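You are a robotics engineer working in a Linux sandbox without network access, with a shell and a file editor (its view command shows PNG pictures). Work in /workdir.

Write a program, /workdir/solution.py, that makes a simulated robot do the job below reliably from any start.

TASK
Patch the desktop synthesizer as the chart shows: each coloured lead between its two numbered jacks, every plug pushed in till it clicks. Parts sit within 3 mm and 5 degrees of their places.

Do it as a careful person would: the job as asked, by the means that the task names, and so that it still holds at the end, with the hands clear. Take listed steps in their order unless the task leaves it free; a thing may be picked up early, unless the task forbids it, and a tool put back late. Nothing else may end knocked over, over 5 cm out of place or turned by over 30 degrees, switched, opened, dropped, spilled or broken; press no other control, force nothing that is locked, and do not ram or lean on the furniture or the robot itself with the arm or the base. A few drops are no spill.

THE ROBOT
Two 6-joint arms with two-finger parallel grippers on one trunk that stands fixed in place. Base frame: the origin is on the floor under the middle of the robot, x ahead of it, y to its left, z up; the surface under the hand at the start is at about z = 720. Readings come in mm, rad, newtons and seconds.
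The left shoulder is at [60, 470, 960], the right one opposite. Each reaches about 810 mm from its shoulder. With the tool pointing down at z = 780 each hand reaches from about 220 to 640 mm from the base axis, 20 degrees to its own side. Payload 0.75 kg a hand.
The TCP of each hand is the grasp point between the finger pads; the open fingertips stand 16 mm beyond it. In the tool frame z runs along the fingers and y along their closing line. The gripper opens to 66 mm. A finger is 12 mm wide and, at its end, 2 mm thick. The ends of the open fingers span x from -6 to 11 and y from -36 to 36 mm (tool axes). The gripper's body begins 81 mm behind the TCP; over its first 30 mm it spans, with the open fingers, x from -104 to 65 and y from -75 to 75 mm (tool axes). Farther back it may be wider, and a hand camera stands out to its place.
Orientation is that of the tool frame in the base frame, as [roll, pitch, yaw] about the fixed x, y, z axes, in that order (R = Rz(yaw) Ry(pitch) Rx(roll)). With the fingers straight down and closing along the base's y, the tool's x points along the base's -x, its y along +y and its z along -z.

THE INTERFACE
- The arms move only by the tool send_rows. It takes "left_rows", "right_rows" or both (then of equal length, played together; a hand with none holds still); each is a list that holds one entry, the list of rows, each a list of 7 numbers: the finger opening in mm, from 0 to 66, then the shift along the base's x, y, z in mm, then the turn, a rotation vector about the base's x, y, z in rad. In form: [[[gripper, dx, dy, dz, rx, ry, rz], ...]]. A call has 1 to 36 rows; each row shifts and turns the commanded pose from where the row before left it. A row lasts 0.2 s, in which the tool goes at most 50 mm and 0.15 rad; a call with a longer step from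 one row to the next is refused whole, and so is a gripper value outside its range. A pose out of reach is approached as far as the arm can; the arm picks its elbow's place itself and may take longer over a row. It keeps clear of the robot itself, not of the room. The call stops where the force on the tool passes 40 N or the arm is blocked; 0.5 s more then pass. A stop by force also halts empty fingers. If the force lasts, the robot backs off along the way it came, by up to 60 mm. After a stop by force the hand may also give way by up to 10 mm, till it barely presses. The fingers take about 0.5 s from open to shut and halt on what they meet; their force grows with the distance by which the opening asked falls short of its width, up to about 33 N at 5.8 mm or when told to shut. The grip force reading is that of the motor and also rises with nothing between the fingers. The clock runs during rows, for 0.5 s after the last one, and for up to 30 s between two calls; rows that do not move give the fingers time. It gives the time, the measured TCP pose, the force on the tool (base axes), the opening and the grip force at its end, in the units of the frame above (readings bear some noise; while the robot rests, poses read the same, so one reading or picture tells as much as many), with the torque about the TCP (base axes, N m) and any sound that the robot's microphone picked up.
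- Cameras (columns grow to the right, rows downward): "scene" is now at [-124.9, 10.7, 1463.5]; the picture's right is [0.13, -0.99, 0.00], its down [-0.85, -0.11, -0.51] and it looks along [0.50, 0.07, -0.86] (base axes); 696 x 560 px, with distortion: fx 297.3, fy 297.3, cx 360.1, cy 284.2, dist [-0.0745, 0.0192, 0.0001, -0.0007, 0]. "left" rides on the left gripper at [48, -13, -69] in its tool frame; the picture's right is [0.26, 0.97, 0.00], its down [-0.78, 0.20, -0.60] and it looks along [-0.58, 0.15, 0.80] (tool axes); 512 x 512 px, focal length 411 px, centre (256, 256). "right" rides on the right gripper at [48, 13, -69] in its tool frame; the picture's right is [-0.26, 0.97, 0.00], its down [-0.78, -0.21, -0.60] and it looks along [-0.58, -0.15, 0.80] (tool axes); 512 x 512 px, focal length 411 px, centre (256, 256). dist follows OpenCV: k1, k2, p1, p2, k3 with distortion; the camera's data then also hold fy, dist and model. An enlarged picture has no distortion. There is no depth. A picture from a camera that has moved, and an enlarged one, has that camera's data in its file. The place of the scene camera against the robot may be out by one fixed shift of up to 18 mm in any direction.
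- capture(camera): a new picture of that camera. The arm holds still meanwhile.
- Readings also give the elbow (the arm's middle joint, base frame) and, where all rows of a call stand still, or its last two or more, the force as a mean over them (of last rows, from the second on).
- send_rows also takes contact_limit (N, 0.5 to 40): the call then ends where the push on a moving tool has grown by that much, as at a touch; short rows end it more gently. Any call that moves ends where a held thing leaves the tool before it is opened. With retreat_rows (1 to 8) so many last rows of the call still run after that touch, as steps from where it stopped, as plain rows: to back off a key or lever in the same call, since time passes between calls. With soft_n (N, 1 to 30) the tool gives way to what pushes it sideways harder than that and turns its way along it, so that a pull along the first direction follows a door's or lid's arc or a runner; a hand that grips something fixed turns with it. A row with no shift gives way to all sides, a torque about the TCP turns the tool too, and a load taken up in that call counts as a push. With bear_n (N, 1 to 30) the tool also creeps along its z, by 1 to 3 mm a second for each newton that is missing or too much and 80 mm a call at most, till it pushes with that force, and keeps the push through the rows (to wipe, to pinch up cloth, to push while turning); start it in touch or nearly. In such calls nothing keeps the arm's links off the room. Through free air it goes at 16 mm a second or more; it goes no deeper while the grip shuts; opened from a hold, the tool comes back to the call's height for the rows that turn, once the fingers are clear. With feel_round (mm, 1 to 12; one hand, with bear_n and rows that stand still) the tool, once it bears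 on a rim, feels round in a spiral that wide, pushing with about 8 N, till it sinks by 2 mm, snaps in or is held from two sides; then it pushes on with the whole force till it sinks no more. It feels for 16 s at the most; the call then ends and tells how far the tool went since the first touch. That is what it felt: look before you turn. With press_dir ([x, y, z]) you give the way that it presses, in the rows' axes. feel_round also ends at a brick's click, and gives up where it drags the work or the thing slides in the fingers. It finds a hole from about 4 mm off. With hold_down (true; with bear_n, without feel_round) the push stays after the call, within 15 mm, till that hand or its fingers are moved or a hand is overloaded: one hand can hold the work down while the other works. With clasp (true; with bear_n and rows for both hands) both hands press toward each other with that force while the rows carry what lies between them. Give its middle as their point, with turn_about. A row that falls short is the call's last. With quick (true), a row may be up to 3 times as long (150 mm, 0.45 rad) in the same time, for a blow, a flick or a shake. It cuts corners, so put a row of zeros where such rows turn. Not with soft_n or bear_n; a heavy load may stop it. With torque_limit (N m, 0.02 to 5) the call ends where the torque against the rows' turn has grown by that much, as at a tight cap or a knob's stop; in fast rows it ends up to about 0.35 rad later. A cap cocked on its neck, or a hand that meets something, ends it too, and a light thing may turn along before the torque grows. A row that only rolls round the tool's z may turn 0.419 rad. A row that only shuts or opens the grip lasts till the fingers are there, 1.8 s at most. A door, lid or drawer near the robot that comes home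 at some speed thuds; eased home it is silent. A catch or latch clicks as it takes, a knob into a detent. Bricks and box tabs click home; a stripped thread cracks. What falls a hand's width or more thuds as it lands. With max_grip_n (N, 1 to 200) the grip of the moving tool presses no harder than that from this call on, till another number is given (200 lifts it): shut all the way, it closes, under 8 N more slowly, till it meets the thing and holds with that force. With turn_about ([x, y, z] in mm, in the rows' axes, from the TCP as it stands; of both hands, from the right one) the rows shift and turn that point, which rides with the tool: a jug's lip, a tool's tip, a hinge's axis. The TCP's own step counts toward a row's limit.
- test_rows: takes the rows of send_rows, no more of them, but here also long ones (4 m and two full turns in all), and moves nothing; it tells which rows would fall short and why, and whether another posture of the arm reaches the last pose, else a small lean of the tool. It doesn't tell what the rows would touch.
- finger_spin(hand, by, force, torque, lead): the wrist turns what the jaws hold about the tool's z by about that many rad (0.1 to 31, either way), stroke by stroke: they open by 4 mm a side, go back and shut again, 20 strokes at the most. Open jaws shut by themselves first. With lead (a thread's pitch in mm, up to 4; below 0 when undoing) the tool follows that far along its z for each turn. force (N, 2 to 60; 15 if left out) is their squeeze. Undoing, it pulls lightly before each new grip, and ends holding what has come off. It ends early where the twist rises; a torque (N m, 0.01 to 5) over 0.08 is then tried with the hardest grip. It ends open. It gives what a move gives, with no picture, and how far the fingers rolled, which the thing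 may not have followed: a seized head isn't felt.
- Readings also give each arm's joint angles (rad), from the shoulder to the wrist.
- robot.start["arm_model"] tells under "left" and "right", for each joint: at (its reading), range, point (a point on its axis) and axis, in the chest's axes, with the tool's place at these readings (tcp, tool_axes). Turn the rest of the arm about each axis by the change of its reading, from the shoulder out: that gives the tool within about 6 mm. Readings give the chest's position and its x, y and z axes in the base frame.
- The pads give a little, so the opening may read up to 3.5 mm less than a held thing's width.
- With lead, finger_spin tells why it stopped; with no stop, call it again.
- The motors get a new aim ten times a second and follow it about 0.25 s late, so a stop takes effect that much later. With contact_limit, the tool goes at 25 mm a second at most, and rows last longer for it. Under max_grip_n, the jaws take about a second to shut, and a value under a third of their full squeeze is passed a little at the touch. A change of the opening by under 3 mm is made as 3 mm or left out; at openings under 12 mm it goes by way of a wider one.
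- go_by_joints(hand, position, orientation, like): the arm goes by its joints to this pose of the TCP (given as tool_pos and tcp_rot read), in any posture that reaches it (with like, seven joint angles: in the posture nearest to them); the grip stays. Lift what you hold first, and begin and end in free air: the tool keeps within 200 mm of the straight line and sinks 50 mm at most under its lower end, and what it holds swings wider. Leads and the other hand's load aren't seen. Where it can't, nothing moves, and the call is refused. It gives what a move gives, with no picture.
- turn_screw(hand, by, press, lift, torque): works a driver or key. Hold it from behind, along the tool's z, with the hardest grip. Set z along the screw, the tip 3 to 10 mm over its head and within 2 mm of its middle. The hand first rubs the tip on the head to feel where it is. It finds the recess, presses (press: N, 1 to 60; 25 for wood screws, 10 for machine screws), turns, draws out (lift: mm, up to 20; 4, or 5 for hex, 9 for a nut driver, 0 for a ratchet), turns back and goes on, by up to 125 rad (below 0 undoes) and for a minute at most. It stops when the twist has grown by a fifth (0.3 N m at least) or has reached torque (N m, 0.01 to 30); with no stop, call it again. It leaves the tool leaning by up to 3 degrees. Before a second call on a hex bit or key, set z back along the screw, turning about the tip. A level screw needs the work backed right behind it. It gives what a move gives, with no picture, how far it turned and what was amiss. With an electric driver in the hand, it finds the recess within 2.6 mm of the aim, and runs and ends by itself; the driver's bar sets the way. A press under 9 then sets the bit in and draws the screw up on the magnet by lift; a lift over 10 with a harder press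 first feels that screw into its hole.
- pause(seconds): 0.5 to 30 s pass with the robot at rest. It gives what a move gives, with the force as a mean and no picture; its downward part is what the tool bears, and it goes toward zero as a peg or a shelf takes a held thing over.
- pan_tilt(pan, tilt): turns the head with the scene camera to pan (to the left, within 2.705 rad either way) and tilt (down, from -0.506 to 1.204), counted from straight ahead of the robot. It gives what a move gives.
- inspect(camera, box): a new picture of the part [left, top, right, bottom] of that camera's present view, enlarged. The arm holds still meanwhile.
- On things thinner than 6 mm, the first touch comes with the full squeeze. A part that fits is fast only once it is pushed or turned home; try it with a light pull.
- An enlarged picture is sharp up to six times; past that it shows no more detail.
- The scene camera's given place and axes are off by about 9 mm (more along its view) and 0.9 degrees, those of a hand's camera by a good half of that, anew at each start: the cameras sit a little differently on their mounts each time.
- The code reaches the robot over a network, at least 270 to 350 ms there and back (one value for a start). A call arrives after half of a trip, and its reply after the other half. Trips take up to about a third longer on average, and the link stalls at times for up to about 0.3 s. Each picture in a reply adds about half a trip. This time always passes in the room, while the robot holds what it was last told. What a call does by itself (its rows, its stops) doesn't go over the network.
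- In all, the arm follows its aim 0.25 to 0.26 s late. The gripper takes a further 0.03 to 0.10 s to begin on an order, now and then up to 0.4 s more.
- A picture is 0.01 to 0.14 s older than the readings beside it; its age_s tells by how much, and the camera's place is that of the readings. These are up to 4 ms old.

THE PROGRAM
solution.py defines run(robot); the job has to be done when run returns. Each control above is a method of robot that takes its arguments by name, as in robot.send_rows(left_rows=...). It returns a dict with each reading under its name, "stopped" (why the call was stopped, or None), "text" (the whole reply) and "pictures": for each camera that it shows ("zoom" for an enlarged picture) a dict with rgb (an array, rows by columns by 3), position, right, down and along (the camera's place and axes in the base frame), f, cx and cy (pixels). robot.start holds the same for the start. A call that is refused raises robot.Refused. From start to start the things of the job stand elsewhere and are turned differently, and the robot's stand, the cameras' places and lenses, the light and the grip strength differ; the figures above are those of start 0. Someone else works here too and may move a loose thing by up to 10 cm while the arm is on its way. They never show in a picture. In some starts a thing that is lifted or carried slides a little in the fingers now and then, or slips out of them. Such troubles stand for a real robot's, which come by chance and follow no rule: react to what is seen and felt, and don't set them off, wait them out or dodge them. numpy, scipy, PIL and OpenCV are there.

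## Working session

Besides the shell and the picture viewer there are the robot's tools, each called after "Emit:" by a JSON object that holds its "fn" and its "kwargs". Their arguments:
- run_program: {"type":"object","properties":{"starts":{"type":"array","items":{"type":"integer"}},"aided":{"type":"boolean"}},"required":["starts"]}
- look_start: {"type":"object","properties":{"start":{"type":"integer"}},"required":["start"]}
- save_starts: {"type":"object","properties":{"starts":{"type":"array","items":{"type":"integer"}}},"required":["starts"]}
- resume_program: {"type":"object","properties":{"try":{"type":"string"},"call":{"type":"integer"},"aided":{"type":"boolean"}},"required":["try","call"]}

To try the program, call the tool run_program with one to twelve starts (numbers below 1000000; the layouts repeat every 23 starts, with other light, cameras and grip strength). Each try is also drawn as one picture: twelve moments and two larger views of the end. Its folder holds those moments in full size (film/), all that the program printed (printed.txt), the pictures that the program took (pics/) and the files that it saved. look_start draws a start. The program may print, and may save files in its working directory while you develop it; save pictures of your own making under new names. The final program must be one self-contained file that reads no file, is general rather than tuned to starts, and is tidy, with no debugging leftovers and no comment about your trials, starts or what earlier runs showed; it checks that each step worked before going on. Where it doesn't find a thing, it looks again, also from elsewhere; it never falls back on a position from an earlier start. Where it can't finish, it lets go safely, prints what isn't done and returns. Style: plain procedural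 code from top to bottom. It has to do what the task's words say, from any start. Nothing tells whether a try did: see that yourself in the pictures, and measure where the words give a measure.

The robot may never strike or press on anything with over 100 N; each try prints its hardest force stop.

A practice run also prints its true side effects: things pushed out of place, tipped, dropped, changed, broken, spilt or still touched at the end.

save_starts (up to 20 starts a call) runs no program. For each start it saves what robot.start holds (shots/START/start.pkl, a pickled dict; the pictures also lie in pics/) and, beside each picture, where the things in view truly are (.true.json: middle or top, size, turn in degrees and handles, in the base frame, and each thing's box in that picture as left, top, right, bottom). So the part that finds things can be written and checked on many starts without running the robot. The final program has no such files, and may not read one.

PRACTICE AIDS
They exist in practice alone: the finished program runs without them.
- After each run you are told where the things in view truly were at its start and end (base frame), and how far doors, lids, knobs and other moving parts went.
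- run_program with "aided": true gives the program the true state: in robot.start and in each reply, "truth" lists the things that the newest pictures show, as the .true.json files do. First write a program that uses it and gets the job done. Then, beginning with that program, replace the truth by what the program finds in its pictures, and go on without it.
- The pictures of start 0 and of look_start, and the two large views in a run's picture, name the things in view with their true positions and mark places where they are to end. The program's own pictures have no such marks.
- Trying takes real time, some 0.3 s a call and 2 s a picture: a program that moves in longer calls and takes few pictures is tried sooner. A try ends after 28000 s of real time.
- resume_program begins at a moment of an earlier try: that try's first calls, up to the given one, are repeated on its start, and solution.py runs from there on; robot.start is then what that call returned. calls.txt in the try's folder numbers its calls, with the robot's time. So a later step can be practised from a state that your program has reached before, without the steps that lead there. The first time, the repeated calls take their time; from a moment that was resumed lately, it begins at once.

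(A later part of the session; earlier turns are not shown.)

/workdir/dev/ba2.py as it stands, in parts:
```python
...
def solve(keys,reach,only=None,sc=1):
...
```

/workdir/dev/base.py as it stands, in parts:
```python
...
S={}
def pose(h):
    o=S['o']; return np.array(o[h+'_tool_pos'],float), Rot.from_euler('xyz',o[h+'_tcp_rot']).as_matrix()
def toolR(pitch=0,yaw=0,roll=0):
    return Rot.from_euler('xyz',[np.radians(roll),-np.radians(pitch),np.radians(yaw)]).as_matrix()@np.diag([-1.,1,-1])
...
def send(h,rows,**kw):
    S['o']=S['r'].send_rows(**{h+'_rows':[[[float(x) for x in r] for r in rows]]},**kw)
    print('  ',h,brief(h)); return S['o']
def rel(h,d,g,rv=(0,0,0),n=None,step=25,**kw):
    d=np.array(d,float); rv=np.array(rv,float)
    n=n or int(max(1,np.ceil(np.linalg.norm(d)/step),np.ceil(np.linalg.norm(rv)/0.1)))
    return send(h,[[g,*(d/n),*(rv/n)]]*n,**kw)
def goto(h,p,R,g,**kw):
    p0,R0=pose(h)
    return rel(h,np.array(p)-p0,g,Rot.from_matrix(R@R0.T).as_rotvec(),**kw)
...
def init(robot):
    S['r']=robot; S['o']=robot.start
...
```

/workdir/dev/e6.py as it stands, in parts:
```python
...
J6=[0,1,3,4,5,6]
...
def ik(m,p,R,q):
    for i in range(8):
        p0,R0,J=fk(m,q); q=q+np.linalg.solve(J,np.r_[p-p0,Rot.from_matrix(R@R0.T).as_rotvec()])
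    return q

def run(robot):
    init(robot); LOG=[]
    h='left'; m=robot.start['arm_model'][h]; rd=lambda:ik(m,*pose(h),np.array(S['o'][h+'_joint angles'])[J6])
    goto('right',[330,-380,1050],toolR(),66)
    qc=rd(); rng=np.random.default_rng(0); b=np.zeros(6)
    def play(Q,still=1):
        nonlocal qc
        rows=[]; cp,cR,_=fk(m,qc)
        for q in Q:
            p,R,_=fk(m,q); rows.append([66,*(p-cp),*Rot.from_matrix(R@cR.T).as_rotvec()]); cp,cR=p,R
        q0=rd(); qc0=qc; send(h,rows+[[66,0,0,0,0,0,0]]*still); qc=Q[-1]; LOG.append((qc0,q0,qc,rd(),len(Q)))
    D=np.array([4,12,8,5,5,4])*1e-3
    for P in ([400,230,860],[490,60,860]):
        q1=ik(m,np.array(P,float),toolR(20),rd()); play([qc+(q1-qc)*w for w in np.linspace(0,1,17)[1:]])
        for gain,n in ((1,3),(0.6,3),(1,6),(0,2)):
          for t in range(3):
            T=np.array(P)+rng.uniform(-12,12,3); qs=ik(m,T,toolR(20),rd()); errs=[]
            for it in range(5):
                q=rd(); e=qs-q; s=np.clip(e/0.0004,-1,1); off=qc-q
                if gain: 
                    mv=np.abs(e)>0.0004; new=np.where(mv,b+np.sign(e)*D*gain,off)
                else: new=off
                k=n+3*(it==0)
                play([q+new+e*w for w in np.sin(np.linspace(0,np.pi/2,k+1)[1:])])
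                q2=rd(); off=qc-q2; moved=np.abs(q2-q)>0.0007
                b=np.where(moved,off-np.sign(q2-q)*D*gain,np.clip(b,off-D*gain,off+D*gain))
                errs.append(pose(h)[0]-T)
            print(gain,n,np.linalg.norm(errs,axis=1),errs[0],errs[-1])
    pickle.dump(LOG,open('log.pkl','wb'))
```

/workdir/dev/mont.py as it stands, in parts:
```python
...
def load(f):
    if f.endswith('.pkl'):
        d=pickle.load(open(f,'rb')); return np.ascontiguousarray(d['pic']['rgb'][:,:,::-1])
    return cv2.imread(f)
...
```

Emit:
{"fn": "run_program", "kwargs": {"starts": [1], "aided": true}}

```text
start 1: the program ran to its end; ended at 236 s after 123 calls; force stops 0; side effects: none; picture: runs/010_start1/film.png
truly, at the start (base frame, mm): yellow synth plug middle [454.0, 422.0, 754.0], turned -90.0 degrees; yellow synth plug middle [454.0, 358.0, 754.0], turned -90.0 degrees; red synth plug middle [454.0, 182.0, 754.0], turned -90.0 degrees; red synth plug middle [454.0, 118.0, 754.0], turned -90.0 degrees; blue synth plug middle [454.0, 302.0, 754.0], turned -90.0 degrees; blue synth plug middle [454.0, 238.0, 754.0], turned -90.0 degrees; green synth plug middle [454.0, -58.0, 754.0], turned -90.0 degrees; green synth plug middle [454.0, -122.0, 754.0], turned -90.0 degrees; orange synth plug middle [454.0, 62.0, 754.0], turned -90.0 degrees; orange synth plug middle [454.0, -2.0, 754.0], turned -90.0 degrees; purple synth plug middle [454.0, -298.0, 754.0], turned -90.0 degrees; purple synth plug middle [454.0, -362.0, 754.0], turned -90.0 degrees; white synth plug middle [454.0, -178.0, 754.0], turned -90.0 degrees; white synth plug middle [454.0, -242.0, 754.0], turned -90.0 degrees; green synth lead middle [370.0, -90.0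, 751.0]; blue synth lead middle [369.0, 270.0, 751.0]
truly, at the end (base frame, mm): yellow synth plug middle [454.0, 422.0, 754.0], turned -90.0 degrees; yellow synth plug middle [454.0, 358.0, 754.0], turned -90.0 degrees; red synth plug middle [454.0, 182.0, 754.0], turned -90.0 degrees; red synth plug middle [454.0, 118.0, 754.0], turned -90.0 degrees; blue synth plug middle [454.0, 302.0, 754.0], turned -90.0 degrees; blue synth plug middle [454.0, 238.0, 754.0], turned -90.0 degrees; green synth plug middle [454.0, -58.0, 754.0], turned -90.0 degrees; green synth plug middle [454.0, -122.0, 754.0], turned -90.0 degrees; orange synth plug middle [454.0, 62.0, 754.0], turned -90.0 degrees; orange synth plug middle [454.0, -2.0, 754.0], turned -90.0 degrees; purple synth plug middle [454.0, -298.0, 754.0], turned -90.0 degrees; purple synth plug middle [454.0, -362.0, 754.0], turned -90.0 degrees; white synth plug middle [454.0, -178.0, 754.0], turned -90.0 degrees; white synth plug middle [454.0, -242.0, 754.0], turned -90.0 degrees; slate patch board middle [470.0, 30.0, 734.0], turned -90.0 degrees; desktop synthesizer middle [575.0, 30.0, 781.0], turned -90.0 degrees
1 3 [4.02 1.28 2.69 3.39 3.45] [-2.59  1.83 -2.48] [-0.09  3.43 -0.38]
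1 3 [ 2.58  1.3   1.4  10.14  3.25] [-0.9  -2.42 -0.01] [1.5  2.88 0.09]
1 3 [1.89 1.73 1.19 1.39 3.25] [ 0.54 -1.81  0.05] [-3.16 -0.11 -0.75]
0.6 3 [2.44 1.52 0.71 1.16 1.  ] [1.16 1.12 1.83] [0.76 0.12 0.63]
0.6 3 [4.9  0.99 1.14 0.71 3.67] [-1.68  0.89 -4.51] [-0.48 -3.51  0.99]
0.6 3 [0.68 0.71 0.65 1.14 0.8 ] [0.18 0.58 0.3 ] [0.08 0.68 0.4 ]
1 6 [1.95 2.   1.3  0.85 1.69] [ 0.71  0.36 -1.78] [-0.99 -1.34  0.22]
1 6 [1.52 0.89 2.15 2.   3.06] [ 0.22  1.51 -0.03] [ 0.92 -2.89  0.37]
1 6 [2.83 2.65 2.55 1.72 0.8 ] [-0.87  2.59 -0.73] [ 0.23  0.69 -0.33]
0 2 [1.94 1.72 1.64 1.27 3.61] [-0.04 -0.75  1.79] [-1.74  2.05 -2.41]
0 2 [5.75 0.69 1.28 2.14 1.49] [2.88 0.47 4.96] [-0.32  0.77 -1.24]
0 2 [6.51 2.83 0.65 0.96 1.66] [-1.42 -0.41 -6.35] [0.48 1.09 1.15]
1 3 [1.68 3.97 1.49 2.53 5.66] [ 0.94 -1.25 -0.62] [ 1.64  5.25 -1.32]
1 3 [7.7  7.19 3.37 1.86 3.05] [-0.19 -5.52  5.38] [-1.19 -1.42 -2.42]
1 3 [5.13 2.65 3.71 6.09 4.91] [2.24 2.89 3.6 ] [ 3.44 -0.21  3.5 ]
0.6 3 [1.97 1.5  1.79 5.78 4.06] [-1.67  1.05 -0.06] [-1.27  0.05 -3.86]
0.6 3 [1.9  0.75 0.53 2.15 0.72] [ 1.38 -0.48  1.21] [-0.32 -0.58 -0.29]
0.6 3 [2.78 2.75 1.25 2.46 3.  ] [ 0.56  2.26 -1.51] [-0.04 -2.54  1.59]
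1 6 [ 3.32  0.43  3.53  2.11 11.02] [-1.17  0.79 -3.01] [ 2.23  0.19 10.79]
1 6 [8.38 0.93 4.7  2.13 2.49] [ 1.49 -1.24  8.15] [-2.41 -0.64  0.05]
1 6 [3.1  0.58 2.94 7.37 7.83] [ 0.79  0.84 -2.88] [-1.21  4.24 -6.48]
0 2 [5.59 3.62 3.65 3.6  3.31] [-1.93  0.43 -5.23] [0.47 0.03 3.27]
0 2 [8.3  1.53 0.84 1.02 0.94] [-1.89  0.59 -8.06] [0.31 0.29 0.84]
0 2 [1.49 0.87 2.04 2.56 3.39] [ 0.47  1.2  -0.75] [-0.33 -1.2   3.15]
```

```bash
cd /workdir; cat $(ls -d runs/* | tail -1)/printed.txt
```

```text
1 3 [4.02 1.28 2.69 3.39 3.45] [-2.59  1.83 -2.48] [-0.09  3.43 -0.38]
1 3 [ 2.58  1.3   1.4  10.14  3.25] [-0.9  -2.42 -0.01] [1.5  2.88 0.09]
1 3 [1.89 1.73 1.19 1.39 3.25] [ 0.54 -1.81  0.05] [-3.16 -0.11 -0.75]
0.6 3 [2.44 1.52 0.71 1.16 1.  ] [1.16 1.12 1.83] [0.76 0.12 0.63]
0.6 3 [4.9  0.99 1.14 0.71 3.67] [-1.68  0.89 -4.51] [-0.48 -3.51  0.99]
0.6 3 [0.68 0.71 0.65 1.14 0.8 ] [0.18 0.58 0.3 ] [0.08 0.68 0.4 ]
1 6 [1.95 2.   1.3  0.85 1.69] [ 0.71  0.36 -1.78] [-0.99 -1.34  0.22]
1 6 [1.52 0.89 2.15 2.   3.06] [ 0.22  1.51 -0.03] [ 0.92 -2.89  0.37]
1 6 [2.83 2.65 2.55 1.72 0.8 ] [-0.87  2.59 -0.73] [ 0.23  0.69 -0.33]
0 2 [1.94 1.72 1.64 1.27 3.61] [-0.04 -0.75  1.79] [-1.74  2.05 -2.41]
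0 2 [5.75 0.69 1.28 2.14 1.49] [2.88 0.47 4.96] [-0.32  0.77 -1.24]
0 2 [6.51 2.83 0.65 0.96 1.66] [-1.42 -0.41 -6.35] [0.48 1.09 1.15]
1 3 [1.68 3.97 1.49 2.53 5.66] [ 0.94 -1.25 -0.62] [ 1.64  5.25 -1.32]
1 3 [7.7  7.19 3.37 1.86 3.05] [-0.19 -5.52  5.38] [-1.19 -1.42 -2.42]
1 3 [5.13 2.65 3.71 6.09 4.91] [2.24 2.89 3.6 ] [ 3.44 -0.21  3.5 ]
0.6 3 [1.97 1.5  1.79 5.78 4.06] [-1.67  1.05 -0.06] [-1.27  0.05 -3.86]
0.6 3 [1.9  0.75 0.53 2.15 0.72] [ 1.38 -0.48  1.21] [-0.32 -0.58 -0.29]
0.6 3 [2.78 2.75 1.25 2.46 3.  ] [ 0.56  2.26 -1.51] [-0.04 -2.54  1.59]
1 6 [ 3.32  0.43  3.53  2.11 11.02] [-1.17  0.79 -3.01] [ 2.23  0.19 10.79]
1 6 [8.38 0.93 4.7  2.13 2.49] [ 1.49 -1.24  8.15] [-2.41 -0.64  0.05]
1 6 [3.1  0.58 2.94 7.37 7.83] [ 0.79  0.84 -2.88] [-1.21  4.24 -6.48]
0 2 [5.59 3.62 3.65 3.6  3.31] [-1.93  0.43 -5.23] [0.47 0.03 3.27]
0 2 [8.3  1.53 0.84 1.02 0.94] [-1.89  0.59 -8.06] [0.31 0.29 0.84]
0 2 [1.49 0.87 2.04 2.56 3.39] [ 0.47  1.2  -0.75] [-0.33 -1.2   3.15]
```

```bash
cd /workdir; python3 - <<'E'
import pickle,numpy as np
np.set_printoptions(precision=1,suppress=True,linewidth=200,formatter={'float':lambda x:'%5.1f'%x})
L=pickle.load(open('runs/010_start1/log.pkl','rb'))
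for i in list(range(1,11))+list(range(46,61)):
    qc0,q0,qc,q,n=L[i]; print(i,n,'dcmd',(qc-qc0)*1e3,'dq',(q-q0)*1e3,'off',(qc-q)*1e3)
E
```

```text
1 6 dcmd [  9.3  51.6 -23.0 -18.9 -26.3  25.6] dq [  5.4  53.4  -9.7 -18.2 -31.2  22.8] off [  4.0  15.3 -24.3  -0.3   8.9   2.5]
2 3 dcmd [ -0.0   3.3 -16.3  14.7  23.9  -9.5] dq [  1.5   2.6 -13.6   6.3  13.5  -2.4] off [  2.4  16.0 -26.9   8.1  19.3  -4.6]
3 3 dcmd [ -9.5   0.7  -2.6 -11.6   0.4   8.9] dq [ -6.1  -0.3  -1.8  -6.9   2.1   8.8] off [ -1.0  17.0 -27.7   3.3  17.6  -4.5]
4 3 dcmd [ 12.6   1.0  -0.8  15.3 -11.7 -15.9] dq [  8.7   3.5  -5.0  11.9  -5.6 -16.0] off [  2.9  14.4 -23.5   6.7  11.5  -4.4]
5 3 dcmd [-12.1 -26.5  20.2 -16.7  13.9  16.1] dq [ -8.9  -4.9   9.1  -9.6   7.1   9.9] off [ -0.3  -7.2 -12.4  -0.4  18.3   1.7]
6 6 dcmd [ 13.3 -94.3  54.6  30.9  31.5 -32.1] dq [ 13.6 -90.0  47.8  17.3  40.4 -17.3] off [ -0.7 -11.6  -5.6  13.3   9.4 -13.1]
7 3 dcmd [-16.3  -4.4   6.8   3.7 -18.9  -6.8] dq [-13.0  -5.8   6.4   9.0 -11.3 -15.1] off [ -4.0 -10.1  -5.3   8.0   1.9  -4.7]
8 3 dcmd [ 12.6  25.5   0.4 -15.3  12.4  16.4] dq [  5.0  -1.2   6.7 -10.6  -1.0  12.2] off [  3.6  16.6 -11.6   3.3  15.3  -0.5]
9 3 dcmd [ -0.4  26.7 -22.3  15.3  13.4 -11.8] dq [  3.1  26.8  -8.8  14.7  10.7  -9.4] off [  0.2  16.5 -25.2   3.9  18.0  -2.9]
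10 3 dcmd [-11.4 -48.1  18.4 -19.4 -17.3  13.6] dq [ -8.3 -23.9   2.3 -17.6  -2.9  14.7] off [ -3.0  -7.7  -9.1   2.2   3.6  -4.0]
46 5 dcmd [-29.5  19.2   5.0  -1.8 -37.7 -20.6] dq [-27.2  17.3   0.3  -1.1 -29.6 -14.2] off [ -8.3  14.7 -19.2  10.6   6.1 -12.6]
47 2 dcmd [ -2.3   1.9   4.6  -0.7  -8.1  -6.4] dq [ -3.5   3.6  -2.2   1.1  -2.8 -11.5] off [ -7.1  13.0 -12.4   8.8   0.7  -7.5]
48 2 dcmd [  1.2  -1.7   6.8  -1.8  -5.4   5.1] dq [ -1.3  -0.4   5.9   4.3 -14.3  -1.3] off [ -4.6  11.7 -11.5   2.8   9.7  -1.0]
49 2 dcmd [  2.5  -1.3   0.9  -6.1   9.0   6.5] dq [  1.0   0.6   1.4 -10.3   2.8  17.0] off [ -3.1   9.9 -11.9   7.0  15.9 -11.5]
50 2 dcmd [  1.5  -1.8  -0.5   4.2   6.2 -10.5] dq [ -0.6   0.5   3.2  10.0  10.4 -21.0] off [ -1.0   7.5 -15.6   1.3  11.6  -1.0]
51 5 dcmd [ 29.2  21.9  11.0 -32.8 -32.9  66.1] dq [ 23.1  12.6   6.4 -28.5 -30.4  53.4] off [  5.1  16.8 -11.0  -3.1   9.1  11.8]
52 2 dcmd [  6.1   9.3   4.6  -4.4  -2.5  12.8] dq [  7.3  11.0   2.4 -11.2  -1.0  22.6] off [  3.9  15.1  -8.8   3.7   7.5   1.9]
53 2 dcmd [ -1.2  -1.7   2.2   6.8  -1.6  -9.9] dq [  2.9   0.1   3.5  -0.7  -2.5   2.2] off [ -0.2  13.2 -10.1  11.2   8.4 -10.2]
54 2 dcmd [ -4.1  -1.8  -1.3   7.5   0.9 -12.1] dq [ -3.1   0.4  -0.7  16.3   1.8 -23.8] off [ -1.2  11.0 -10.7   2.4   7.5   1.5]
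55 2 dcmd [ -1.0  -2.2  -0.6  -8.8  -0.9  11.7] dq [ -1.5  -0.1   0.7 -10.0  -0.8  16.3] off [ -0.6   8.8 -12.0   3.6   7.4  -3.1]
56 5 dcmd [ -7.6 -15.2   1.2   9.0   7.3 -20.8] dq [ -2.1   0.7   1.9  -2.4   4.1  -6.2] off [ -6.2  -7.1 -12.7  15.0  10.6 -17.8]
57 2 dcmd [ -5.5 -16.0  -0.7  11.4   3.2 -14.7] dq [ -4.5  -9.7   1.0   4.0   1.0  -7.5] off [ -7.2 -13.4 -14.4  22.4  12.9 -25.0]
58 2 dcmd [ -1.1  -6.2  -1.7   7.4   2.2  -7.2] dq [ -4.2  -7.8  -0.9  18.3   2.6 -22.4] off [ -4.1 -11.8 -15.2  11.4  12.5  -9.7]
59 2 dcmd [  3.1   1.6  -0.8 -11.0  -0.3  15.3] dq [  0.6  -0.6   0.1  -1.5   2.0   0.7] off [ -1.6  -9.6 -16.1   2.0  10.2   4.8]
60 2 dcmd [  2.5   2.2  -0.9  -9.5  -2.4  14.5] dq [  1.7  -1.3   0.8 -15.9  -1.1  26.5] off [ -0.8  -6.2 -17.7   8.4   8.9  -7.3]
```

```bash
cd /workdir; python3 - <<'E'
s=open('dev/e5.py').read()
s=s[:s.index('def run(')]+'''
def run(robot):
    init(robot); LOG={}
    h='left'; m=robot.start['arm_model'][h]; rd=lambda:ik(m,*pose(h),np.array(S['o'][h+'_joint angles'])[J6])
    goto('right',[330,-380,1050],toolR(),66)
    goto(h,[400,200,860],toolR(20),66)
    def rec(k): LOG.setdefault(k,[]).append((pose(h),rd()))
    rec('rz')
    for i in range(20): rel(h,[0,0,0],66,rv=[0,0,0.002],n=1); rec('rz')
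    rec('ry')
    for i in range(20): rel(h,[0,0,0],66,rv=[0,0.002,0],n=1); rec('ry')
    rel(h,[0,0,-15],66); rec('z')
    for i in range(15): rel(h,[0,0,-0.3],66,n=1); rec('z')
    rel(h,[0,-15,0],66); rec('y')
    for i in range(15): rel(h,[0,-0.3,0],66,n=1); rec('y')
    for i in range(6):
        send(h,[[66,-5,0,0,0,0,0]]*4+[[66,2,0,0,0,0,0]]*10); rec('cyc')
    for i in range(6):
        send(h,[[66,-5,0,5,0,0,0]]*4+[[66,2,0,-2,0,0,0]]*10); rec('cyc2')
    pickle.dump(LOG,open('log.pkl','wb'))
'''
open('dev/e6.py','w').write(s)
E
cat dev/base.py dev/e6.py | sed 's/^    print(.  .,h,brief(h)); return/    return/' > solution.py
```

```text
(no output)
```

Emit:
{"fn": "run_program", "kwargs": {"starts": [1], "aided": true}}

```text
start 1: the program ran to its end; ended at 124 s after 86 calls; force stops 0; side effects: none; picture: runs/011_start1/film.png
truly, at the start (base frame, mm): yellow synth plug middle [454.0, 422.0, 754.0], turned -90.0 degrees; yellow synth plug middle [454.0, 358.0, 754.0], turned -90.0 degrees; red synth plug middle [454.0, 182.0, 754.0], turned -90.0 degrees; red synth plug middle [454.0, 118.0, 754.0], turned -90.0 degrees; blue synth plug middle [454.0, 302.0, 754.0], turned -90.0 degrees; blue synth plug middle [454.0, 238.0, 754.0], turned -90.0 degrees; green synth plug middle [454.0, -58.0, 754.0], turned -90.0 degrees; green synth plug middle [454.0, -122.0, 754.0], turned -90.0 degrees; orange synth plug middle [454.0, 62.0, 754.0], turned -90.0 degrees; orange synth plug middle [454.0, -2.0, 754.0], turned -90.0 degrees; purple synth plug middle [454.0, -298.0, 754.0], turned -90.0 degrees; purple synth plug middle [454.0, -362.0, 754.0], turned -90.0 degrees; white synth plug middle [454.0, -178.0, 754.0],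 turned -90.0 degrees; white synth plug middle [454.0, -242.0, 754.0], turned -90.0 degrees; green synth lead middle [370.0, -90.0, 751.0]; blue synth lead middle [369.0, 270.0, 751.0]
truly, at the end (base frame, mm): yellow synth plug middle [454.0, 422.0, 754.0], turned -90.0 degrees; yellow synth plug middle [454.0, 358.0, 754.0], turned -90.0 degrees; red synth plug middle [454.0, 182.0, 754.0], turned -90.0 degrees; red synth plug middle [454.0, 118.0, 754.0], turned -90.0 degrees; blue synth plug middle [454.0, 302.0, 754.0], turned -90.0 degrees; blue synth plug middle [454.0, 238.0, 754.0], turned -90.0 degrees; green synth plug middle [454.0, -58.0, 754.0], turned -90.0 degrees; green synth plug middle [454.0, -122.0, 754.0], turned -90.0 degrees; orange synth plug middle [454.0, 62.0, 754.0], turned -90.0 degrees; orange synth plug middle [454.0, -2.0, 754.0], turned -90.0 degrees; purple synth plug middle [454.0, -298.0, 754.0], turned -90.0 degrees; purple synth plug middle [454.0, -362.0, 754.0], turned -90.0 degrees; white synth plug middle [454.0, -178.0, 754.0], turned -90.0 degrees; white synth plug middle [454.0, -242.0, 754.0], turned -90.0 degrees; red synth lead middle [369.0, 150.0, 751.0]; blue synth lead middle [369.0, 270.0, 751.0]
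```

```bash
cd /workdir; python3 - <<'E'
import pickle,numpy as np,glob
from scipy.spatial.transform import Rotation as Rot
np.set_printoptions(linewidth=220,formatter={'float':lambda x:'%5.1f'%x})
L=pickle.load(open(sorted(glob.glob('runs/*/log.pkl'))[-1],'rb'))
for k,l in L.items():
    p=np.array([a[0][0] for a in l]); r=np.array([Rot.from_matrix(a[0][1]@l[0][0][1].T).as_rotvec() for a in l])*1e3
    print(k); print((p-p[0]).T); print(r.T)
E
```

```text
rz
[[  0.0   0.1   0.0  -0.1  -0.1   0.1   0.0  -0.1  -0.2  -0.3  -0.3  -0.5  -1.3  -1.4  -1.2  -1.1  -1.4  -1.6  -1.5  -1.5  -1.5]
 [  0.0   0.2   0.3   0.4   0.4   0.7   0.8   0.9   0.9   0.9   1.0   0.7   1.1   1.3   1.1   1.1   1.1   1.0   1.0   0.9   0.9]
 [  0.0  -0.9  -1.2  -1.4  -1.4  -1.5  -1.6  -1.8  -1.9  -2.1  -2.2  -2.3  -2.6  -2.7  -3.6  -3.6  -4.1  -4.3  -4.3  -4.3  -4.3]]
[[  0.0   0.0   0.0   0.9   0.9  -1.9  -1.9   0.0   0.0   0.0  -3.7  -1.8   2.9   2.8   4.7   4.7   2.8   2.8   2.8   2.8   2.8]
 [  0.0  -2.0  -1.0  -1.0  -1.0  -2.0  -2.0   0.0   0.0   0.0  -2.1  -4.0  -4.0  -2.0  -1.9  -1.9   0.1   0.1   0.1   0.1   0.1]
 [  0.0  -1.0  -3.0  -2.7  -2.7   8.3   8.3   9.0   8.0   8.0  18.6  15.3  19.0  19.0  17.7  17.7  30.0  30.0  30.0  28.0  28.0]]
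ry
[[  0.0   0.0   0.0  -0.1  -1.4  -1.3  -1.2  -1.1  -1.0  -0.9  -1.4  -1.4  -1.2  -1.1  -1.0  -1.0  -0.8  -0.7  -0.6  -0.5  -1.2]
 [  0.0   0.0   0.1   0.2   1.2   1.1   1.0   0.9   0.9   0.8   0.5   0.3   0.2   0.2   0.1  -0.2  -0.3  -0.4  -0.5  -0.6  -0.6]
 [  0.0  -0.1  -0.2  -0.2  -1.0  -0.9  -0.8  -0.7  -0.7  -0.7  -0.4  -0.3  -0.3  -0.2  -0.2   0.2   0.3   0.4   0.4   0.4  -0.1]]
[[  0.0   0.0   0.0   1.8   4.3   4.3   4.3   4.3   4.4   4.4   6.0   6.0   6.1   6.1   6.1   7.6   7.6   5.7   5.7   5.7   2.4]
 [  0.0   0.0   0.0   1.1  12.1  12.1  12.1  12.1  10.1  10.1  21.2  22.2  20.2  20.2  20.2  31.3  31.3  31.2  31.2  31.2  40.1]
 [  0.0   0.0   0.0   0.7  -2.3  -2.3  -2.3  -0.3  -0.3  -0.3   7.4   6.4   7.4   7.4   7.4   6.1   6.1   5.4   5.4   5.4   5.3]]
z
[[  0.0   0.0  -0.1  -0.2  -0.3  -0.3  -0.4  -0.4  -0.5  -0.4  -0.6  -0.7  -0.7  -0.7  -0.7  -0.5]
 [  0.0   0.7   0.8   0.9   1.1   1.3   1.3   1.3   1.4   1.4   1.2   1.3   1.3   1.5   1.5   1.4]
 [  0.0  -0.9  -1.1  -1.3  -1.9  -2.0  -2.2  -2.6  -3.1  -3.1  -4.2  -4.3  -4.5  -4.8  -4.9  -5.0]]
[[  0.0   2.9   2.8   2.8   4.7   4.7   6.6   4.7   4.7   6.6   6.6   6.6   6.6   8.4   8.4   6.6]
 [  0.0  -0.9   0.1   0.1   0.2   0.2   2.3   0.2   0.2   2.3   2.3   2.3   2.3   4.3   4.3   2.3]
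 [  0.0   0.9   1.9   1.9   0.6   2.6   2.2   1.6   1.6   2.2   1.2   1.2   1.2   1.8   1.8   1.2]]
y
[[  0.0   0.4   1.5   1.5   1.6   0.8   0.9   1.2   1.1   1.2   1.5   1.6   2.0   1.4   1.4   1.5]
 [  0.0  -0.3  -0.9  -1.0  -1.1  -1.6  -1.7  -2.1  -2.5  -2.6  -2.9  -3.0  -3.3  -3.8  -3.9  -4.0]
 [  0.0   0.2   0.5   0.5   0.6   0.4   0.5   0.9   1.1   1.2   0.6   0.7   0.7   0.7   0.8   0.8]]
[[  0.0  -0.2   1.0   1.0   1.0   1.9   1.0   1.0   1.0   1.0   1.9   1.9   1.0   1.0   1.0   1.0]
 [  0.0   1.0  -1.0  -1.0  -1.0  -0.9  -1.0  -1.0  -1.0  -1.0  -0.9  -0.9  -1.0  -1.0  -1.0  -1.0]
 [  0.0   1.9   2.3   2.3   2.3   2.6   2.3   2.3   2.3   2.3   2.6   2.6   2.3   2.3   2.3   2.3]]
cyc
[[  0.0  -0.1  -0.7  -0.8  -0.2  -0.6]
 [  0.0   0.2   0.0   1.0   0.5   0.0]
 [  0.0   0.8   0.1   0.0  -0.5   0.2]]
[[  0.0   0.0   0.0   1.9   1.9   0.0]
 [  0.0   0.0   0.0   0.1   0.1   0.0]
 [  0.0   0.0   0.0   0.6   0.6   0.0]]
cyc2
[[  0.0   0.2   0.3   0.7   0.1   0.9]
 [  0.0  -0.3   0.4  -0.4  -0.4  -0.2]
 [  0.0  -0.5  -0.1  -0.3  -0.1   0.0]]
[[  0.0   0.0   0.0   0.0   0.0   0.0]
 [  0.0   0.0   0.0   0.0   0.0   0.0]
 [  0.0   0.0   0.0   0.0   0.0   0.0]]
```

```bash
mkdir -p /workdir/src; cd /workdir; cat > src/a_geometry.py <<'E'
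# ---------------------------------------------------------------- geometry and pictures

def turn(vector):
    return cv2.Rodrigues(np.asarray(vector, float))[0]


def turn_to(new, old):
    return Rotation.from_matrix(new @ old.T).as_rotvec()


def unit(v):
    return v / np.maximum(np.linalg.norm(v, axis=-1, keepdims=True), 1e-9)


def nearest_rotation(matrix):
    u, _, v = np.linalg.svd(matrix)
    return u @ v


def heading(yaw):
    return np.array([np.cos(yaw), np.sin(yaw), 0.0])


def camera_of(picture):
    """A camera is a dict: place t, axes R, focal length f, centre c and its picture."""
    axes = np.column_stack([picture["right"], picture["down"], picture["along"]])
    return {"t": np.array(picture["position"], float), "R": nearest_rotation(axes), "f": picture["f"],
            "c": np.array([picture["cx"], picture["cy"]]) - 0.5, "rgb": np.ascontiguousarray(picture["rgb"])}


def nudged(cam, change):
    return dict(cam, t=cam["t"] + change[:3], R=turn(change[3:6]) @ cam["R"])


def depth_of(cam, points):
    return (points - cam["t"]) @ cam["R"][:, 2]


def project(cam, points):
    local = (points - cam["t"]) @ cam["R"]
    return local[..., :2] / np.maximum(local[..., 2:], 1.0) * cam["f"] + cam["c"]


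def rays_of(cam, pixels):
    flat = (np.asarray(pixels, float) - cam["c"]) / cam["f"]
    return np.concatenate([flat, np.ones_like(flat[..., :1])], -1) @ cam["R"].T


def on_level(cam, pixels, z):
    rays = rays_of(cam, pixels)
    return cam["t"] + rays * (z - cam["t"][2]) / np.minimum(rays[..., 2:], -1e-3)


def in_picture(cam, pixels, margin=3):
    size = np.array(cam["rgb"].shape[1::-1])
    return ((pixels >= margin) & (pixels < size - margin)).all(-1)


def sample(image, pixels):
    """Values of an image at sub-pixel places; the last axis of the result holds the channels."""
    flat = pixels.reshape(-1, 2).astype(np.float32)
    grid = np.zeros((len(flat) // 1024 + 1, 1024, 2), np.float32)
    grid.reshape(-1, 2)[:len(flat)] = flat
    values = cv2.remap(image, grid, None, cv2.INTER_LINEAR, borderMode=cv2.BORDER_REPLICATE)
    return values.reshape(grid.size // 2, -1)[:len(flat)].reshape(*pixels.shape[:-1], -1)


def smooth(cam, sigma=0.8):
    return cv2.GaussianBlur(cam["rgb"].astype(np.float32), (0, 0), sigma)


def find_edges(image, pixels, normals, reach, falling=False):
    """Offset along each normal to the best edge near the pixel, and that edge's strength."""
    steps = np.arange(-reach - 1, reach + 1.01, 0.5)
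    values = sample(image, pixels[:, None] + steps[:, None] * normals[:, None])
    slope, steps = values[:, 2:] - values[:, :-2], steps[1:-1]
    strength = np.maximum(-slope[..., 0], 0) if falling else np.linalg.norm(slope, axis=2)
    best = np.argmax((strength * np.exp(-0.5 * (steps / reach) ** 2))[:, 1:-1], 1) + 1
    before, peak, after = (strength[np.arange(len(best)), best + k] for k in (-1, 0, 1))
    shift = np.clip(0.5 * (before - after) / np.minimum(before - 2 * peak + after, -1e-6), -1, 1)
    return steps[best] + 0.5 * shift, np.where(peak >= np.maximum(before, after), peak, 0)


def find_ovals(rgb):
    """Bright ovals with something dark inside (jack rings, number discs): column, row, long diameter."""
    grey = cv2.GaussianBlur(rgb.min(2), (0, 0), 0.7)
    found = []
    for level in (25, 35, 50, 70, 95, 125, 160, 195, 225):
        contours, tree = cv2.findContours((grey > level).astype(np.uint8), cv2.RETR_CCOMP, cv2.CHAIN_APPROX_NONE)
        for contour, links in zip(contours, tree[0] if contours else []):
            if links[3] >= 0 or links[2] < 0 or not 16 < len(contour) < 1500:
                continue
            centre, size, angle = cv2.fitEllipse(contour)
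            if not min(size) > 4:
                continue
            local = (contour[:, 0] - centre) @ turn([0, 0, np.radians(angle)])[:2, :2] / size * 2
            error = np.sqrt(np.mean((np.linalg.norm(local, axis=1) - 1) ** 2) * size[0] * size[1]) / 2
            if error < 0.42 + 0.004 * max(size):
                found.append([*centre, max(size) + 1, error])
    found = np.array(sorted(found, key=lambda oval: oval[3])).reshape(-1, 4)
    ovals = []
    while len(found):
        same = np.linalg.norm(found[:, :2] - found[0, :2], axis=1) < found[0, 2] / 4
        ovals.append(np.median(found[same, :3], 0))
        found = found[~same]
    return np.array(ovals).reshape(-1, 3)


E
cat > src/b_arm.py <<'E'
# ---------------------------------------------------------------- the arms

def make_arm(robot, hand):
    start, joints = robot.start, [0, 1, 3, 4, 5, 6]
    model = start["arm_model"][hand]
    chest = np.array(start["chest position"], float)
    arm = {"robot": robot, "hand": hand, "side": 1 if hand == "left" else -1,
           "at": np.array(model["at"])[joints], "range": np.array(model["range"])[joints],
           "points": np.array(model["point"])[joints] + chest, "axes": unit(np.array(model["axis"])[joints]),
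           "tcp": np.array(model["tcp"]) + chest, "tool": nearest_rotation(np.array(model["tool_axes"]).T),
           "errors": np.zeros(len(ERROR_SIZES)), "views": [], "slack": np.zeros(6), "opening": 66.0}
    take_readings(arm, start)
    cam = camera_of(start["pictures"][hand])
    place, axes = arm["read"]
    arm["mount"] = {"t": axes.T @ (cam["t"] - place), "R": axes.T @ cam["R"]}
    return arm


def chain(arm, q):
    """Place and axes of the tool at joint angles q, and the Jacobian there."""
    axes, shift, pivots, spins = np.eye(3), np.zeros(3), [], []
    for point, axis, angle in zip(arm["points"], arm["axes"], q - arm["at"]):
        pivots.append(axes @ point + shift)
        spins.append(axes @ axis)
        axes = axes @ turn(axis * angle)
        shift = pivots[-1] - axes @ point
    place, spins = axes @ arm["tcp"] + shift, np.array(spins)
    return place, axes @ arm["tool"], np.vstack([np.cross(spins, place - np.array(pivots)).T, spins.T])


def true_chain(arm, q, errors=None):
    """The same with the arm's errors: joint offsets, sag under gravity, a shifted base and a shifted tool."""
    errors = arm["errors"] if errors is None else errors
    bend = errors[:6].copy()
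    bend[1:5] += errors[6:10] * chain(arm, q)[2][2, 1:5] / [500, 400, 200, 200]
    place, axes, jacobian = chain(arm, q + bend)
    return place + errors[10:13] + axes @ errors[13:16], axes @ turn(errors[16:19]), jacobian


def joints_for(arm, place, axes, model=true_chain):
    """Joint angles that bring the tool to a pose, found from the present ones; None if there are none."""
    q = arm["q"].copy()
    for _ in range(60):
        now, now_axes, jacobian = model(arm, q)
        weights = np.array([1, 1, 1, 200, 200, 200])
        miss, jacobian = np.r_[place - now, turn_to(axes, now_axes)] * weights, jacobian * weights[:, None]
        if np.abs(miss).max() < 0.02:
            return q
        step = np.linalg.solve(jacobian.T @ jacobian + 9 * np.eye(6), jacobian.T @ miss)
        q = np.clip(q + step / max(1, np.abs(step).max() / 0.3), *arm["range"].T)
    return None


def take_readings(arm, reply):
    hand = arm["hand"]
    arm["read"] = (np.array(reply[hand + "_tool_pos"], float),
                   Rotation.from_euler("xyz", reply[hand + "_tcp_rot"]).as_matrix())
    arm["q"] = np.array(reply[hand + "_joint angles"])[[0, 1, 3, 4, 5, 6]]
    exact = joints_for(arm, *arm["read"], model=chain)
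    if exact is not None and np.abs(exact - arm["q"]).max() < 0.02:
        arm["q"] = exact
    arm["width"] = reply[hand + "_gripper_width"]
    arm["force"] = np.array(reply[hand + "_wrist_force"], float)


def tool_pose(arm):
    return true_chain(arm, arm["q"])[:2]


def send(arm, steps, opening=None, **options):
    """Play steps (shift and turn); 'slack' keeps track of how far the command lies ahead of the reading."""
    if opening is not None:
        arm["opening"] = opening
    place, axes = arm["read"]
    rows = [[float(arm["opening"]), *map(float, step)] for step in steps]
    reply = arm["robot"].send_rows(**{arm["hand"] + "_rows": [rows]}, **options)
    take_readings(arm, reply)
    aim = turn(arm["slack"][3:]) @ axes
    for step in steps:
        aim = turn(step[3:]) @ aim
    ahead = arm["slack"][:3] + np.sum(steps, 0)[:3] + place - arm["read"][0]
    arm["slack"] = np.r_[ahead, turn_to(aim, arm["read"][1])]
    if reply["stopped"] or "bear_n" in options:
        arm["slack"] = np.zeros(6)
    return reply


def steps_of(change, speed):
    """A move split into rows that ease in and out; speed is in mm a row."""
    count = int(np.ceil(max(np.linalg.norm(change[:3]) / speed, np.linalg.norm(change[3:]) / 0.09, 1))) + 1
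    share = np.sin(np.linspace(0, np.pi, count + 2)[1:-1]) ** 0.5
    return list(share[:, None] / share.sum() * change)


def move(arm, poses, opening=None, speed=25, **options):
    """Take the tool through true poses; returns whether it ran without a stop."""
    place, axes = arm["read"][0] + arm["slack"][:3], turn(arm["slack"][3:]) @ arm["read"][1]
    steps = []
    for pose in poses:
        q = joints_for(arm, *pose)
        if q is None:
            return False
        goal, goal_axes, _ = chain(arm, q)
        steps += steps_of(np.r_[goal - place, turn_to(goal_axes, axes)], speed)
        place, axes = goal, goal_axes
    return not any(send(arm, steps[k:k + 36], opening, **options)["stopped"] for k in range(0, len(steps), 36))


def shift(arm, by, speed=10, **options):
    return send(arm, steps_of(np.r_[by, 0, 0, 0], speed), **options)


def set_opening(arm, opening):
    send(arm, [np.zeros(6)] * 3, opening)


def settle(arm, point, goal, tolerance, tries=10):
    """Shift the hand until a point of the tool frame is at the goal; returns what is still missing."""
    for attempt in range(tries + 1):
        place, axes = tool_pose(arm)
        miss = goal - place - axes @ point
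        if (np.abs(miss) < tolerance).all() or attempt == tries:
            return miss
        shift(arm, miss)


def hand_camera(arm, box=None):
    """A new picture of the hand's camera, with its pose in the tool frame."""
    if box is None:
        picture = arm["robot"].capture(camera=arm["hand"])["pictures"][arm["hand"]]
    else:
        picture = arm["robot"].inspect(camera=arm["hand"], box=[int(v) for v in box])["pictures"]["zoom"]
    return dict(camera_of(picture), **arm["mount"])


def in_room(cam, place, axes):
    return dict(cam, t=place + axes @ cam["t"], R=axes @ cam["R"])


def tool_axes(yaw, pitch=PITCH, roll=0.0):
    """The tool pointing down, leaning forward by pitch and rolled about its heading."""
    return turn([0, 0, yaw]) @ turn([roll, 0, 0]) @ turn([0, -pitch, 0]) @ np.diag([-1.0, 1, -1])


E
cat > src/c_calib.py <<'E'
# ---------------------------------------------------------------- calibration

def finger_outline(width):
    """Points and directions along the outline of both open fingers, in the tool frame."""
    edge = np.r_[[0] * 16, [2] * 8, [3] * 12]
    share = np.r_[np.linspace(0.2, 0.95, 16), np.linspace(0.12, 0.88, 8), np.linspace(0.06, 0.7, 12)][:, None]
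    corners = (FINGER_OUTLINE + [0, width / 2, 0]) * np.array([[[1, 1, 1]], [[1, -1, 1]]])
    along = (corners[:, edge + 1] - corners[:, edge])
    return (corners[:, edge] + share * along).reshape(-1, 3), (along * [[[-1]], [[1]]]).reshape(-1, 3)


def pixel_normals(cam, points, along):
    pixels = project(cam, points)
    return pixels, unit((project(cam, points + 0.001 * along) - pixels)[:, ::-1] * [1, -1])


def fit_mount(shots):
    """How the hand's camera really sits against the fingers, from pictures at several openings."""
    grid = np.mgrid[-15:15.1:1.25, -15:15.1:1.25, -15:15.1:1.25].reshape(3, -1).T
    score = -0.0004 * (grid ** 2).sum(1)
    for cam, width in shots:
        points, along = finger_outline(width)
        normals = pixel_normals(cam, points, along)[1]
        light = np.log(smooth(cam, 2.5).max(2) + 20)
        pixels = project(cam, points - grid[:, None])
        score += np.minimum(sample(light, pixels + 5 * normals) - sample(light, pixels - 5 * normals), 0.6).mean((1, 2))
    change, sizes = np.r_[grid[score.argmax()], 0, 0, 0], np.array([5, 5, 5, 0.007, 0.007, 0.007])
    for reach in (8, 4, 2):
        seen = []
        for cam, width in shots:
            points, along = finger_outline(width)
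            pixels, normals = pixel_normals(nudged(cam, change), points, along)
            offset, strength = find_edges(smooth(cam), pixels, normals, reach)
            good = (strength > 6) & in_picture(cam, pixels)
            seen.append((cam, points[good], (pixels + offset[:, None] * normals)[good], normals[good]))

        def misses(change):
            gaps = [((project(nudged(cam, change), points) - at) * normals).sum(1) for cam, points, at, normals in seen]
            return np.r_[np.concatenate(gaps) / (0.3 * reach), change / sizes]

        fit = least_squares(misses, change, loss="soft_l1", x_scale=sizes)
        change = fit.x
    fitted = nudged(shots[0][0], change)
    return {"t": fitted["t"], "R": fitted["R"]}, np.sum(np.abs(fit.fun[:-6]) < 1.5) / (len(shots) * len(along))


def synth_point(synth, local):
    """From the synthesizer's frame (origin in the middle of the jack row, x into the jacks) to the room."""
    return synth["place"] + np.asarray(local, float) @ turn([0, 0, synth["yaw"]]).T


def match_marks(cam, marks, gate):
    """Pair the ovals of a picture with the synthesizer's marks, which may be seen up to gate pixels off."""
    ovals = find_ovals(cam["rgb"])
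    expected = project(cam, marks)
    sizes = MARK_SIZES * cam["f"] / np.maximum(depth_of(cam, marks), 1)
    alike = np.abs(ovals[:, 2, None] / sizes - 1) < 0.25
    gaps = ovals[:, None, :2] - expected
    best = (0, np.zeros(0, int), np.zeros((0, 2)))
    for i, k in zip(*np.nonzero(alike & (np.linalg.norm(gaps, axis=2) < gate))):
        apart = np.where(alike, np.linalg.norm(gaps - gaps[i, k], axis=2), np.inf)
        paired = apart.min(1) < 3 + np.linalg.norm(ovals[:, :2] - ovals[i, :2], axis=1) * min(0.14, gate / 300)
        score = paired.sum() - 0.9 * np.linalg.norm(gaps[i, k]) / gate
        if score > best[0]:
            best = (score, apart.argmin(1)[paired], ovals[paired, :2])
    return best[1:]


def view_misses(arm, view, errors):
    q, cam, marks, pixels = view
    gaps = (project(in_room(cam, *true_chain(arm, q, errors)[:2]), marks) - pixels) * 410 / cam["f"]
    return gaps.ravel()


def refit_arm(arm):
    """Fit the arm's errors to its views of the synthesizer; the newest view counts most."""
    weights = [0.9 ** min(age, 8) / 0.6 for age in range(len(arm["views"]))][::-1]

    def misses(scaled):
        gaps = [view_misses(arm, view, scaled * ERROR_SIZES) * w for view, w in zip(arm["views"], weights)]
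        return np.concatenate([gap / (1 + (gap / 2) ** 2) ** 0.25 for gap in gaps] + [scaled])

    arm["errors"] = least_squares(misses, arm["errors"] / ERROR_SIZES, max_nfev=8).x * ERROR_SIZES


def sight_synth(arm, synth, cam, gate=14):
    """Use the rings and discs in a hand picture to improve the arm's model; returns how many were seen."""
    marks = synth_point(synth, MARKS)
    which, pixels = match_marks(in_room(cam, *tool_pose(arm)), marks, gate * cam["f"] / 410)
    if len(which) >= 2:
        arm["views"] = arm["views"][-24:] + [(arm["q"].copy(), dict(cam, rgb=None), marks[which], pixels)]
        refit_arm(arm)
    return len(which)


E
cat > src/_head.py <<'E'
import cv2
import numpy as np
from scipy.optimize import least_squares
from scipy.spatial.transform import Rotation

# The synthesizer, in its own frame: 16 jack rings on the front and a number disc on top above each.
JACK_HEIGHT = 30.0
JACKS = np.array([[0.0, (7.5 - k) * 28.0, 0.0] for k in range(16)])
MARKS = np.vstack([JACKS, JACKS + [12.1, 0, 24.7]])
MARK_SIZES = np.repeat([12.0, 21.4], 16)

# The hand, in the tool frame: the outline of one fingertip at zero opening.
FINGER_OUTLINE = np.array([[11.0, 12.5, -8], [6.1, 1.45, 16.5], [6.35, -0.2, 16], [-3.45, -0.25, 16], [-12.45, 2.3, -8]])
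PITCH = np.radians(20)

# Likely sizes of an arm's errors: joint offsets, sag, base shift, tool shift, tool turn.
ERROR_SIZES = np.r_[0.02, 0.02, 0.02, 0.05, 0.04, 0.07, [0.01] * 4, [10.0] * 3, [2.0] * 3, [0.007] * 3]


E
cat > dev/dbg.py <<'E'
import pickle
np.set_printoptions(precision=2,suppress=True,linewidth=200)
CNT=[0]
def dump(tag,**kw):
    CNT[0]+=1; pickle.dump(kw,open('%03d_%s.pkl'%(CNT[0],tag),'wb'))
def bare(arm): return {k:v for k,v in arm.items() if k!='robot'}
def truth(robot,h='scene'):
    return [(t['name'].split()[0],t['centre'],t['yaw'],t.get('tilt')) for t in robot.capture(camera=h)['truth'] if 'plug' in t['name']]
def extra(o): return {k:v for k,v in o.items() if k not in ('text','truth','pictures','time_s') and not k.startswith(('left','right','chest','head')) and v}
E
cat > dev/t1.py <<'E'
def calibrate(arm,synth):
    sg=arm['side']; at=lambda *l: synth_point(synth,l)
    move(arm,[(at(-110,sg*200,130),tool_axes(0))],66)
    cam=hand_camera(arm); print('first',sight_synth(arm,synth,cam,80))
    move(arm,[(at(-110,sg*200,40),tool_axes(0,0))],66)
    shots=[(hand_camera(arm),arm['width'])]; set_opening(arm,44); shots.append((hand_camera(arm),arm['width']))
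    old=arm['mount']; arm['mount'],ok=fit_mount(shots); print('mount',arm['mount']['t']-old['t'],ok)
    arm['views']=[(q,dict(c,**arm['mount']),m,p) for q,c,m,p in arm['views']]; refit_arm(arm)
    for l,R in [((-110,sg*180,100),tool_axes(0)),((-20,sg*170,90),tool_axes(0,0)),((-60,sg*100,25),tool_axes(0,0.5)),((-40,sg*40,50),tool_axes(0,PITCH,-sg*0.2))]:
        move(arm,[(at(*l),R)],66); cam=hand_camera(arm); e=arm['errors']; n=sight_synth(arm,synth,cam,40)
        print('view',n,'before',np.abs(view_misses(arm,arm['views'][-1],e)).mean(),'after',[round(float(np.abs(view_misses(arm,v,arm['errors'])).mean()),2) for v in arm['views']])
    print(arm['errors']/ERROR_SIZES)
def run(robot):
    pl=[t['centre'] for t in robot.start['truth'] if 'plug' in t['name']]
    x0=pl[0][0]; y0=max(p[1] for p in pl)-392
    synth=dict(place=np.array([x0+71,y0,778.]),yaw=0.)
    L,Rr=make_arm(robot,'left'),make_arm(robot,'right')
    move(Rr,[(np.array([330,-380,1000.]),tool_axes(0,0))])
    arm=L; calibrate(arm,synth)
    GR=np.array([2.0,0,12.0])
    P=np.array([x0,y0+152,754.]); R=tool_axes(0)
    move(arm,[(P+[0,0,35]-R@GR,R)],24); cam=hand_camera(arm); print(sight_synth(arm,synth,cam)); dump('hover',cam=cam,arm=bare(arm))
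    for k,(dp,pit) in enumerate([((30,13,45),-0.5),((10,40,30),0),((0,-20,30),0.5)]):
        R2=tool_axes(0,pit); move(arm,[(P+dp-R2@GR,R2)],66); cam=hand_camera(arm); print(sight_synth(arm,synth,cam)); c=project(in_room(cam,*tool_pose(arm)),P)
        dump('plug',cam=hand_camera(arm,np.r_[c-100,c+100].clip(0,511)),arm=bare(arm),P=P)
    move(arm,[(P+[0,0,35]-R@GR,R),(P+[0,0,12]-R@GR,R)],24); print(settle(arm,GR,P+[0,0,10],0.7))
    print(settle(arm,GR,P,0.6),arm['force']); dump('low',cam=hand_camera(arm),arm=bare(arm))
    set_opening(arm,0); print('w',arm['width']); p,Rt=tool_pose(arm)
    tip=Rt.T@(P+[25,0,0]-p); print('tip',tip)
    dump('held',cam=hand_camera(arm,[156,60,376,280]),arm=bare(arm))
    J=synth_point(synth,JACKS[2])
    move(arm,[(p+[0,0,30],Rt),(J+[-15,0,4]-Rt@tip,Rt)],speed=10)
    print(settle(arm,tip,J+[-12,0,0],0.5)); print(truth(robot,'left'))
    dump('pre',cam=hand_camera(arm,[156,60,376,280]),arm=bare(arm))
    print(settle(arm,tip,J+[-3,0,0],0.5))
    dump('state',arm=bare(arm),tip=tip,J=J,cam=hand_camera(arm))
    for i in range(14):
        o=shift(arm,[2,0,0]); p,Rt=tool_pose(arm); print(i,p+Rt@tip-J,arm['force'],arm['slack'][:3],extra(o))
        if arm['force'][0]<-33: break
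    print(truth(robot,'left')); dump('in',cam=hand_camera(arm),arm=bare(arm))
    shift(arm,[-arm['slack'][0],0,0]); set_opening(arm,20); shift(arm,[-10,0,50]); dump('out',cam=hand_camera(arm),arm=bare(arm))
E
cat src/_head.py src/[a-c]_*.py dev/dbg.py dev/t1.py > solution.py
```

```text
(no output)
```

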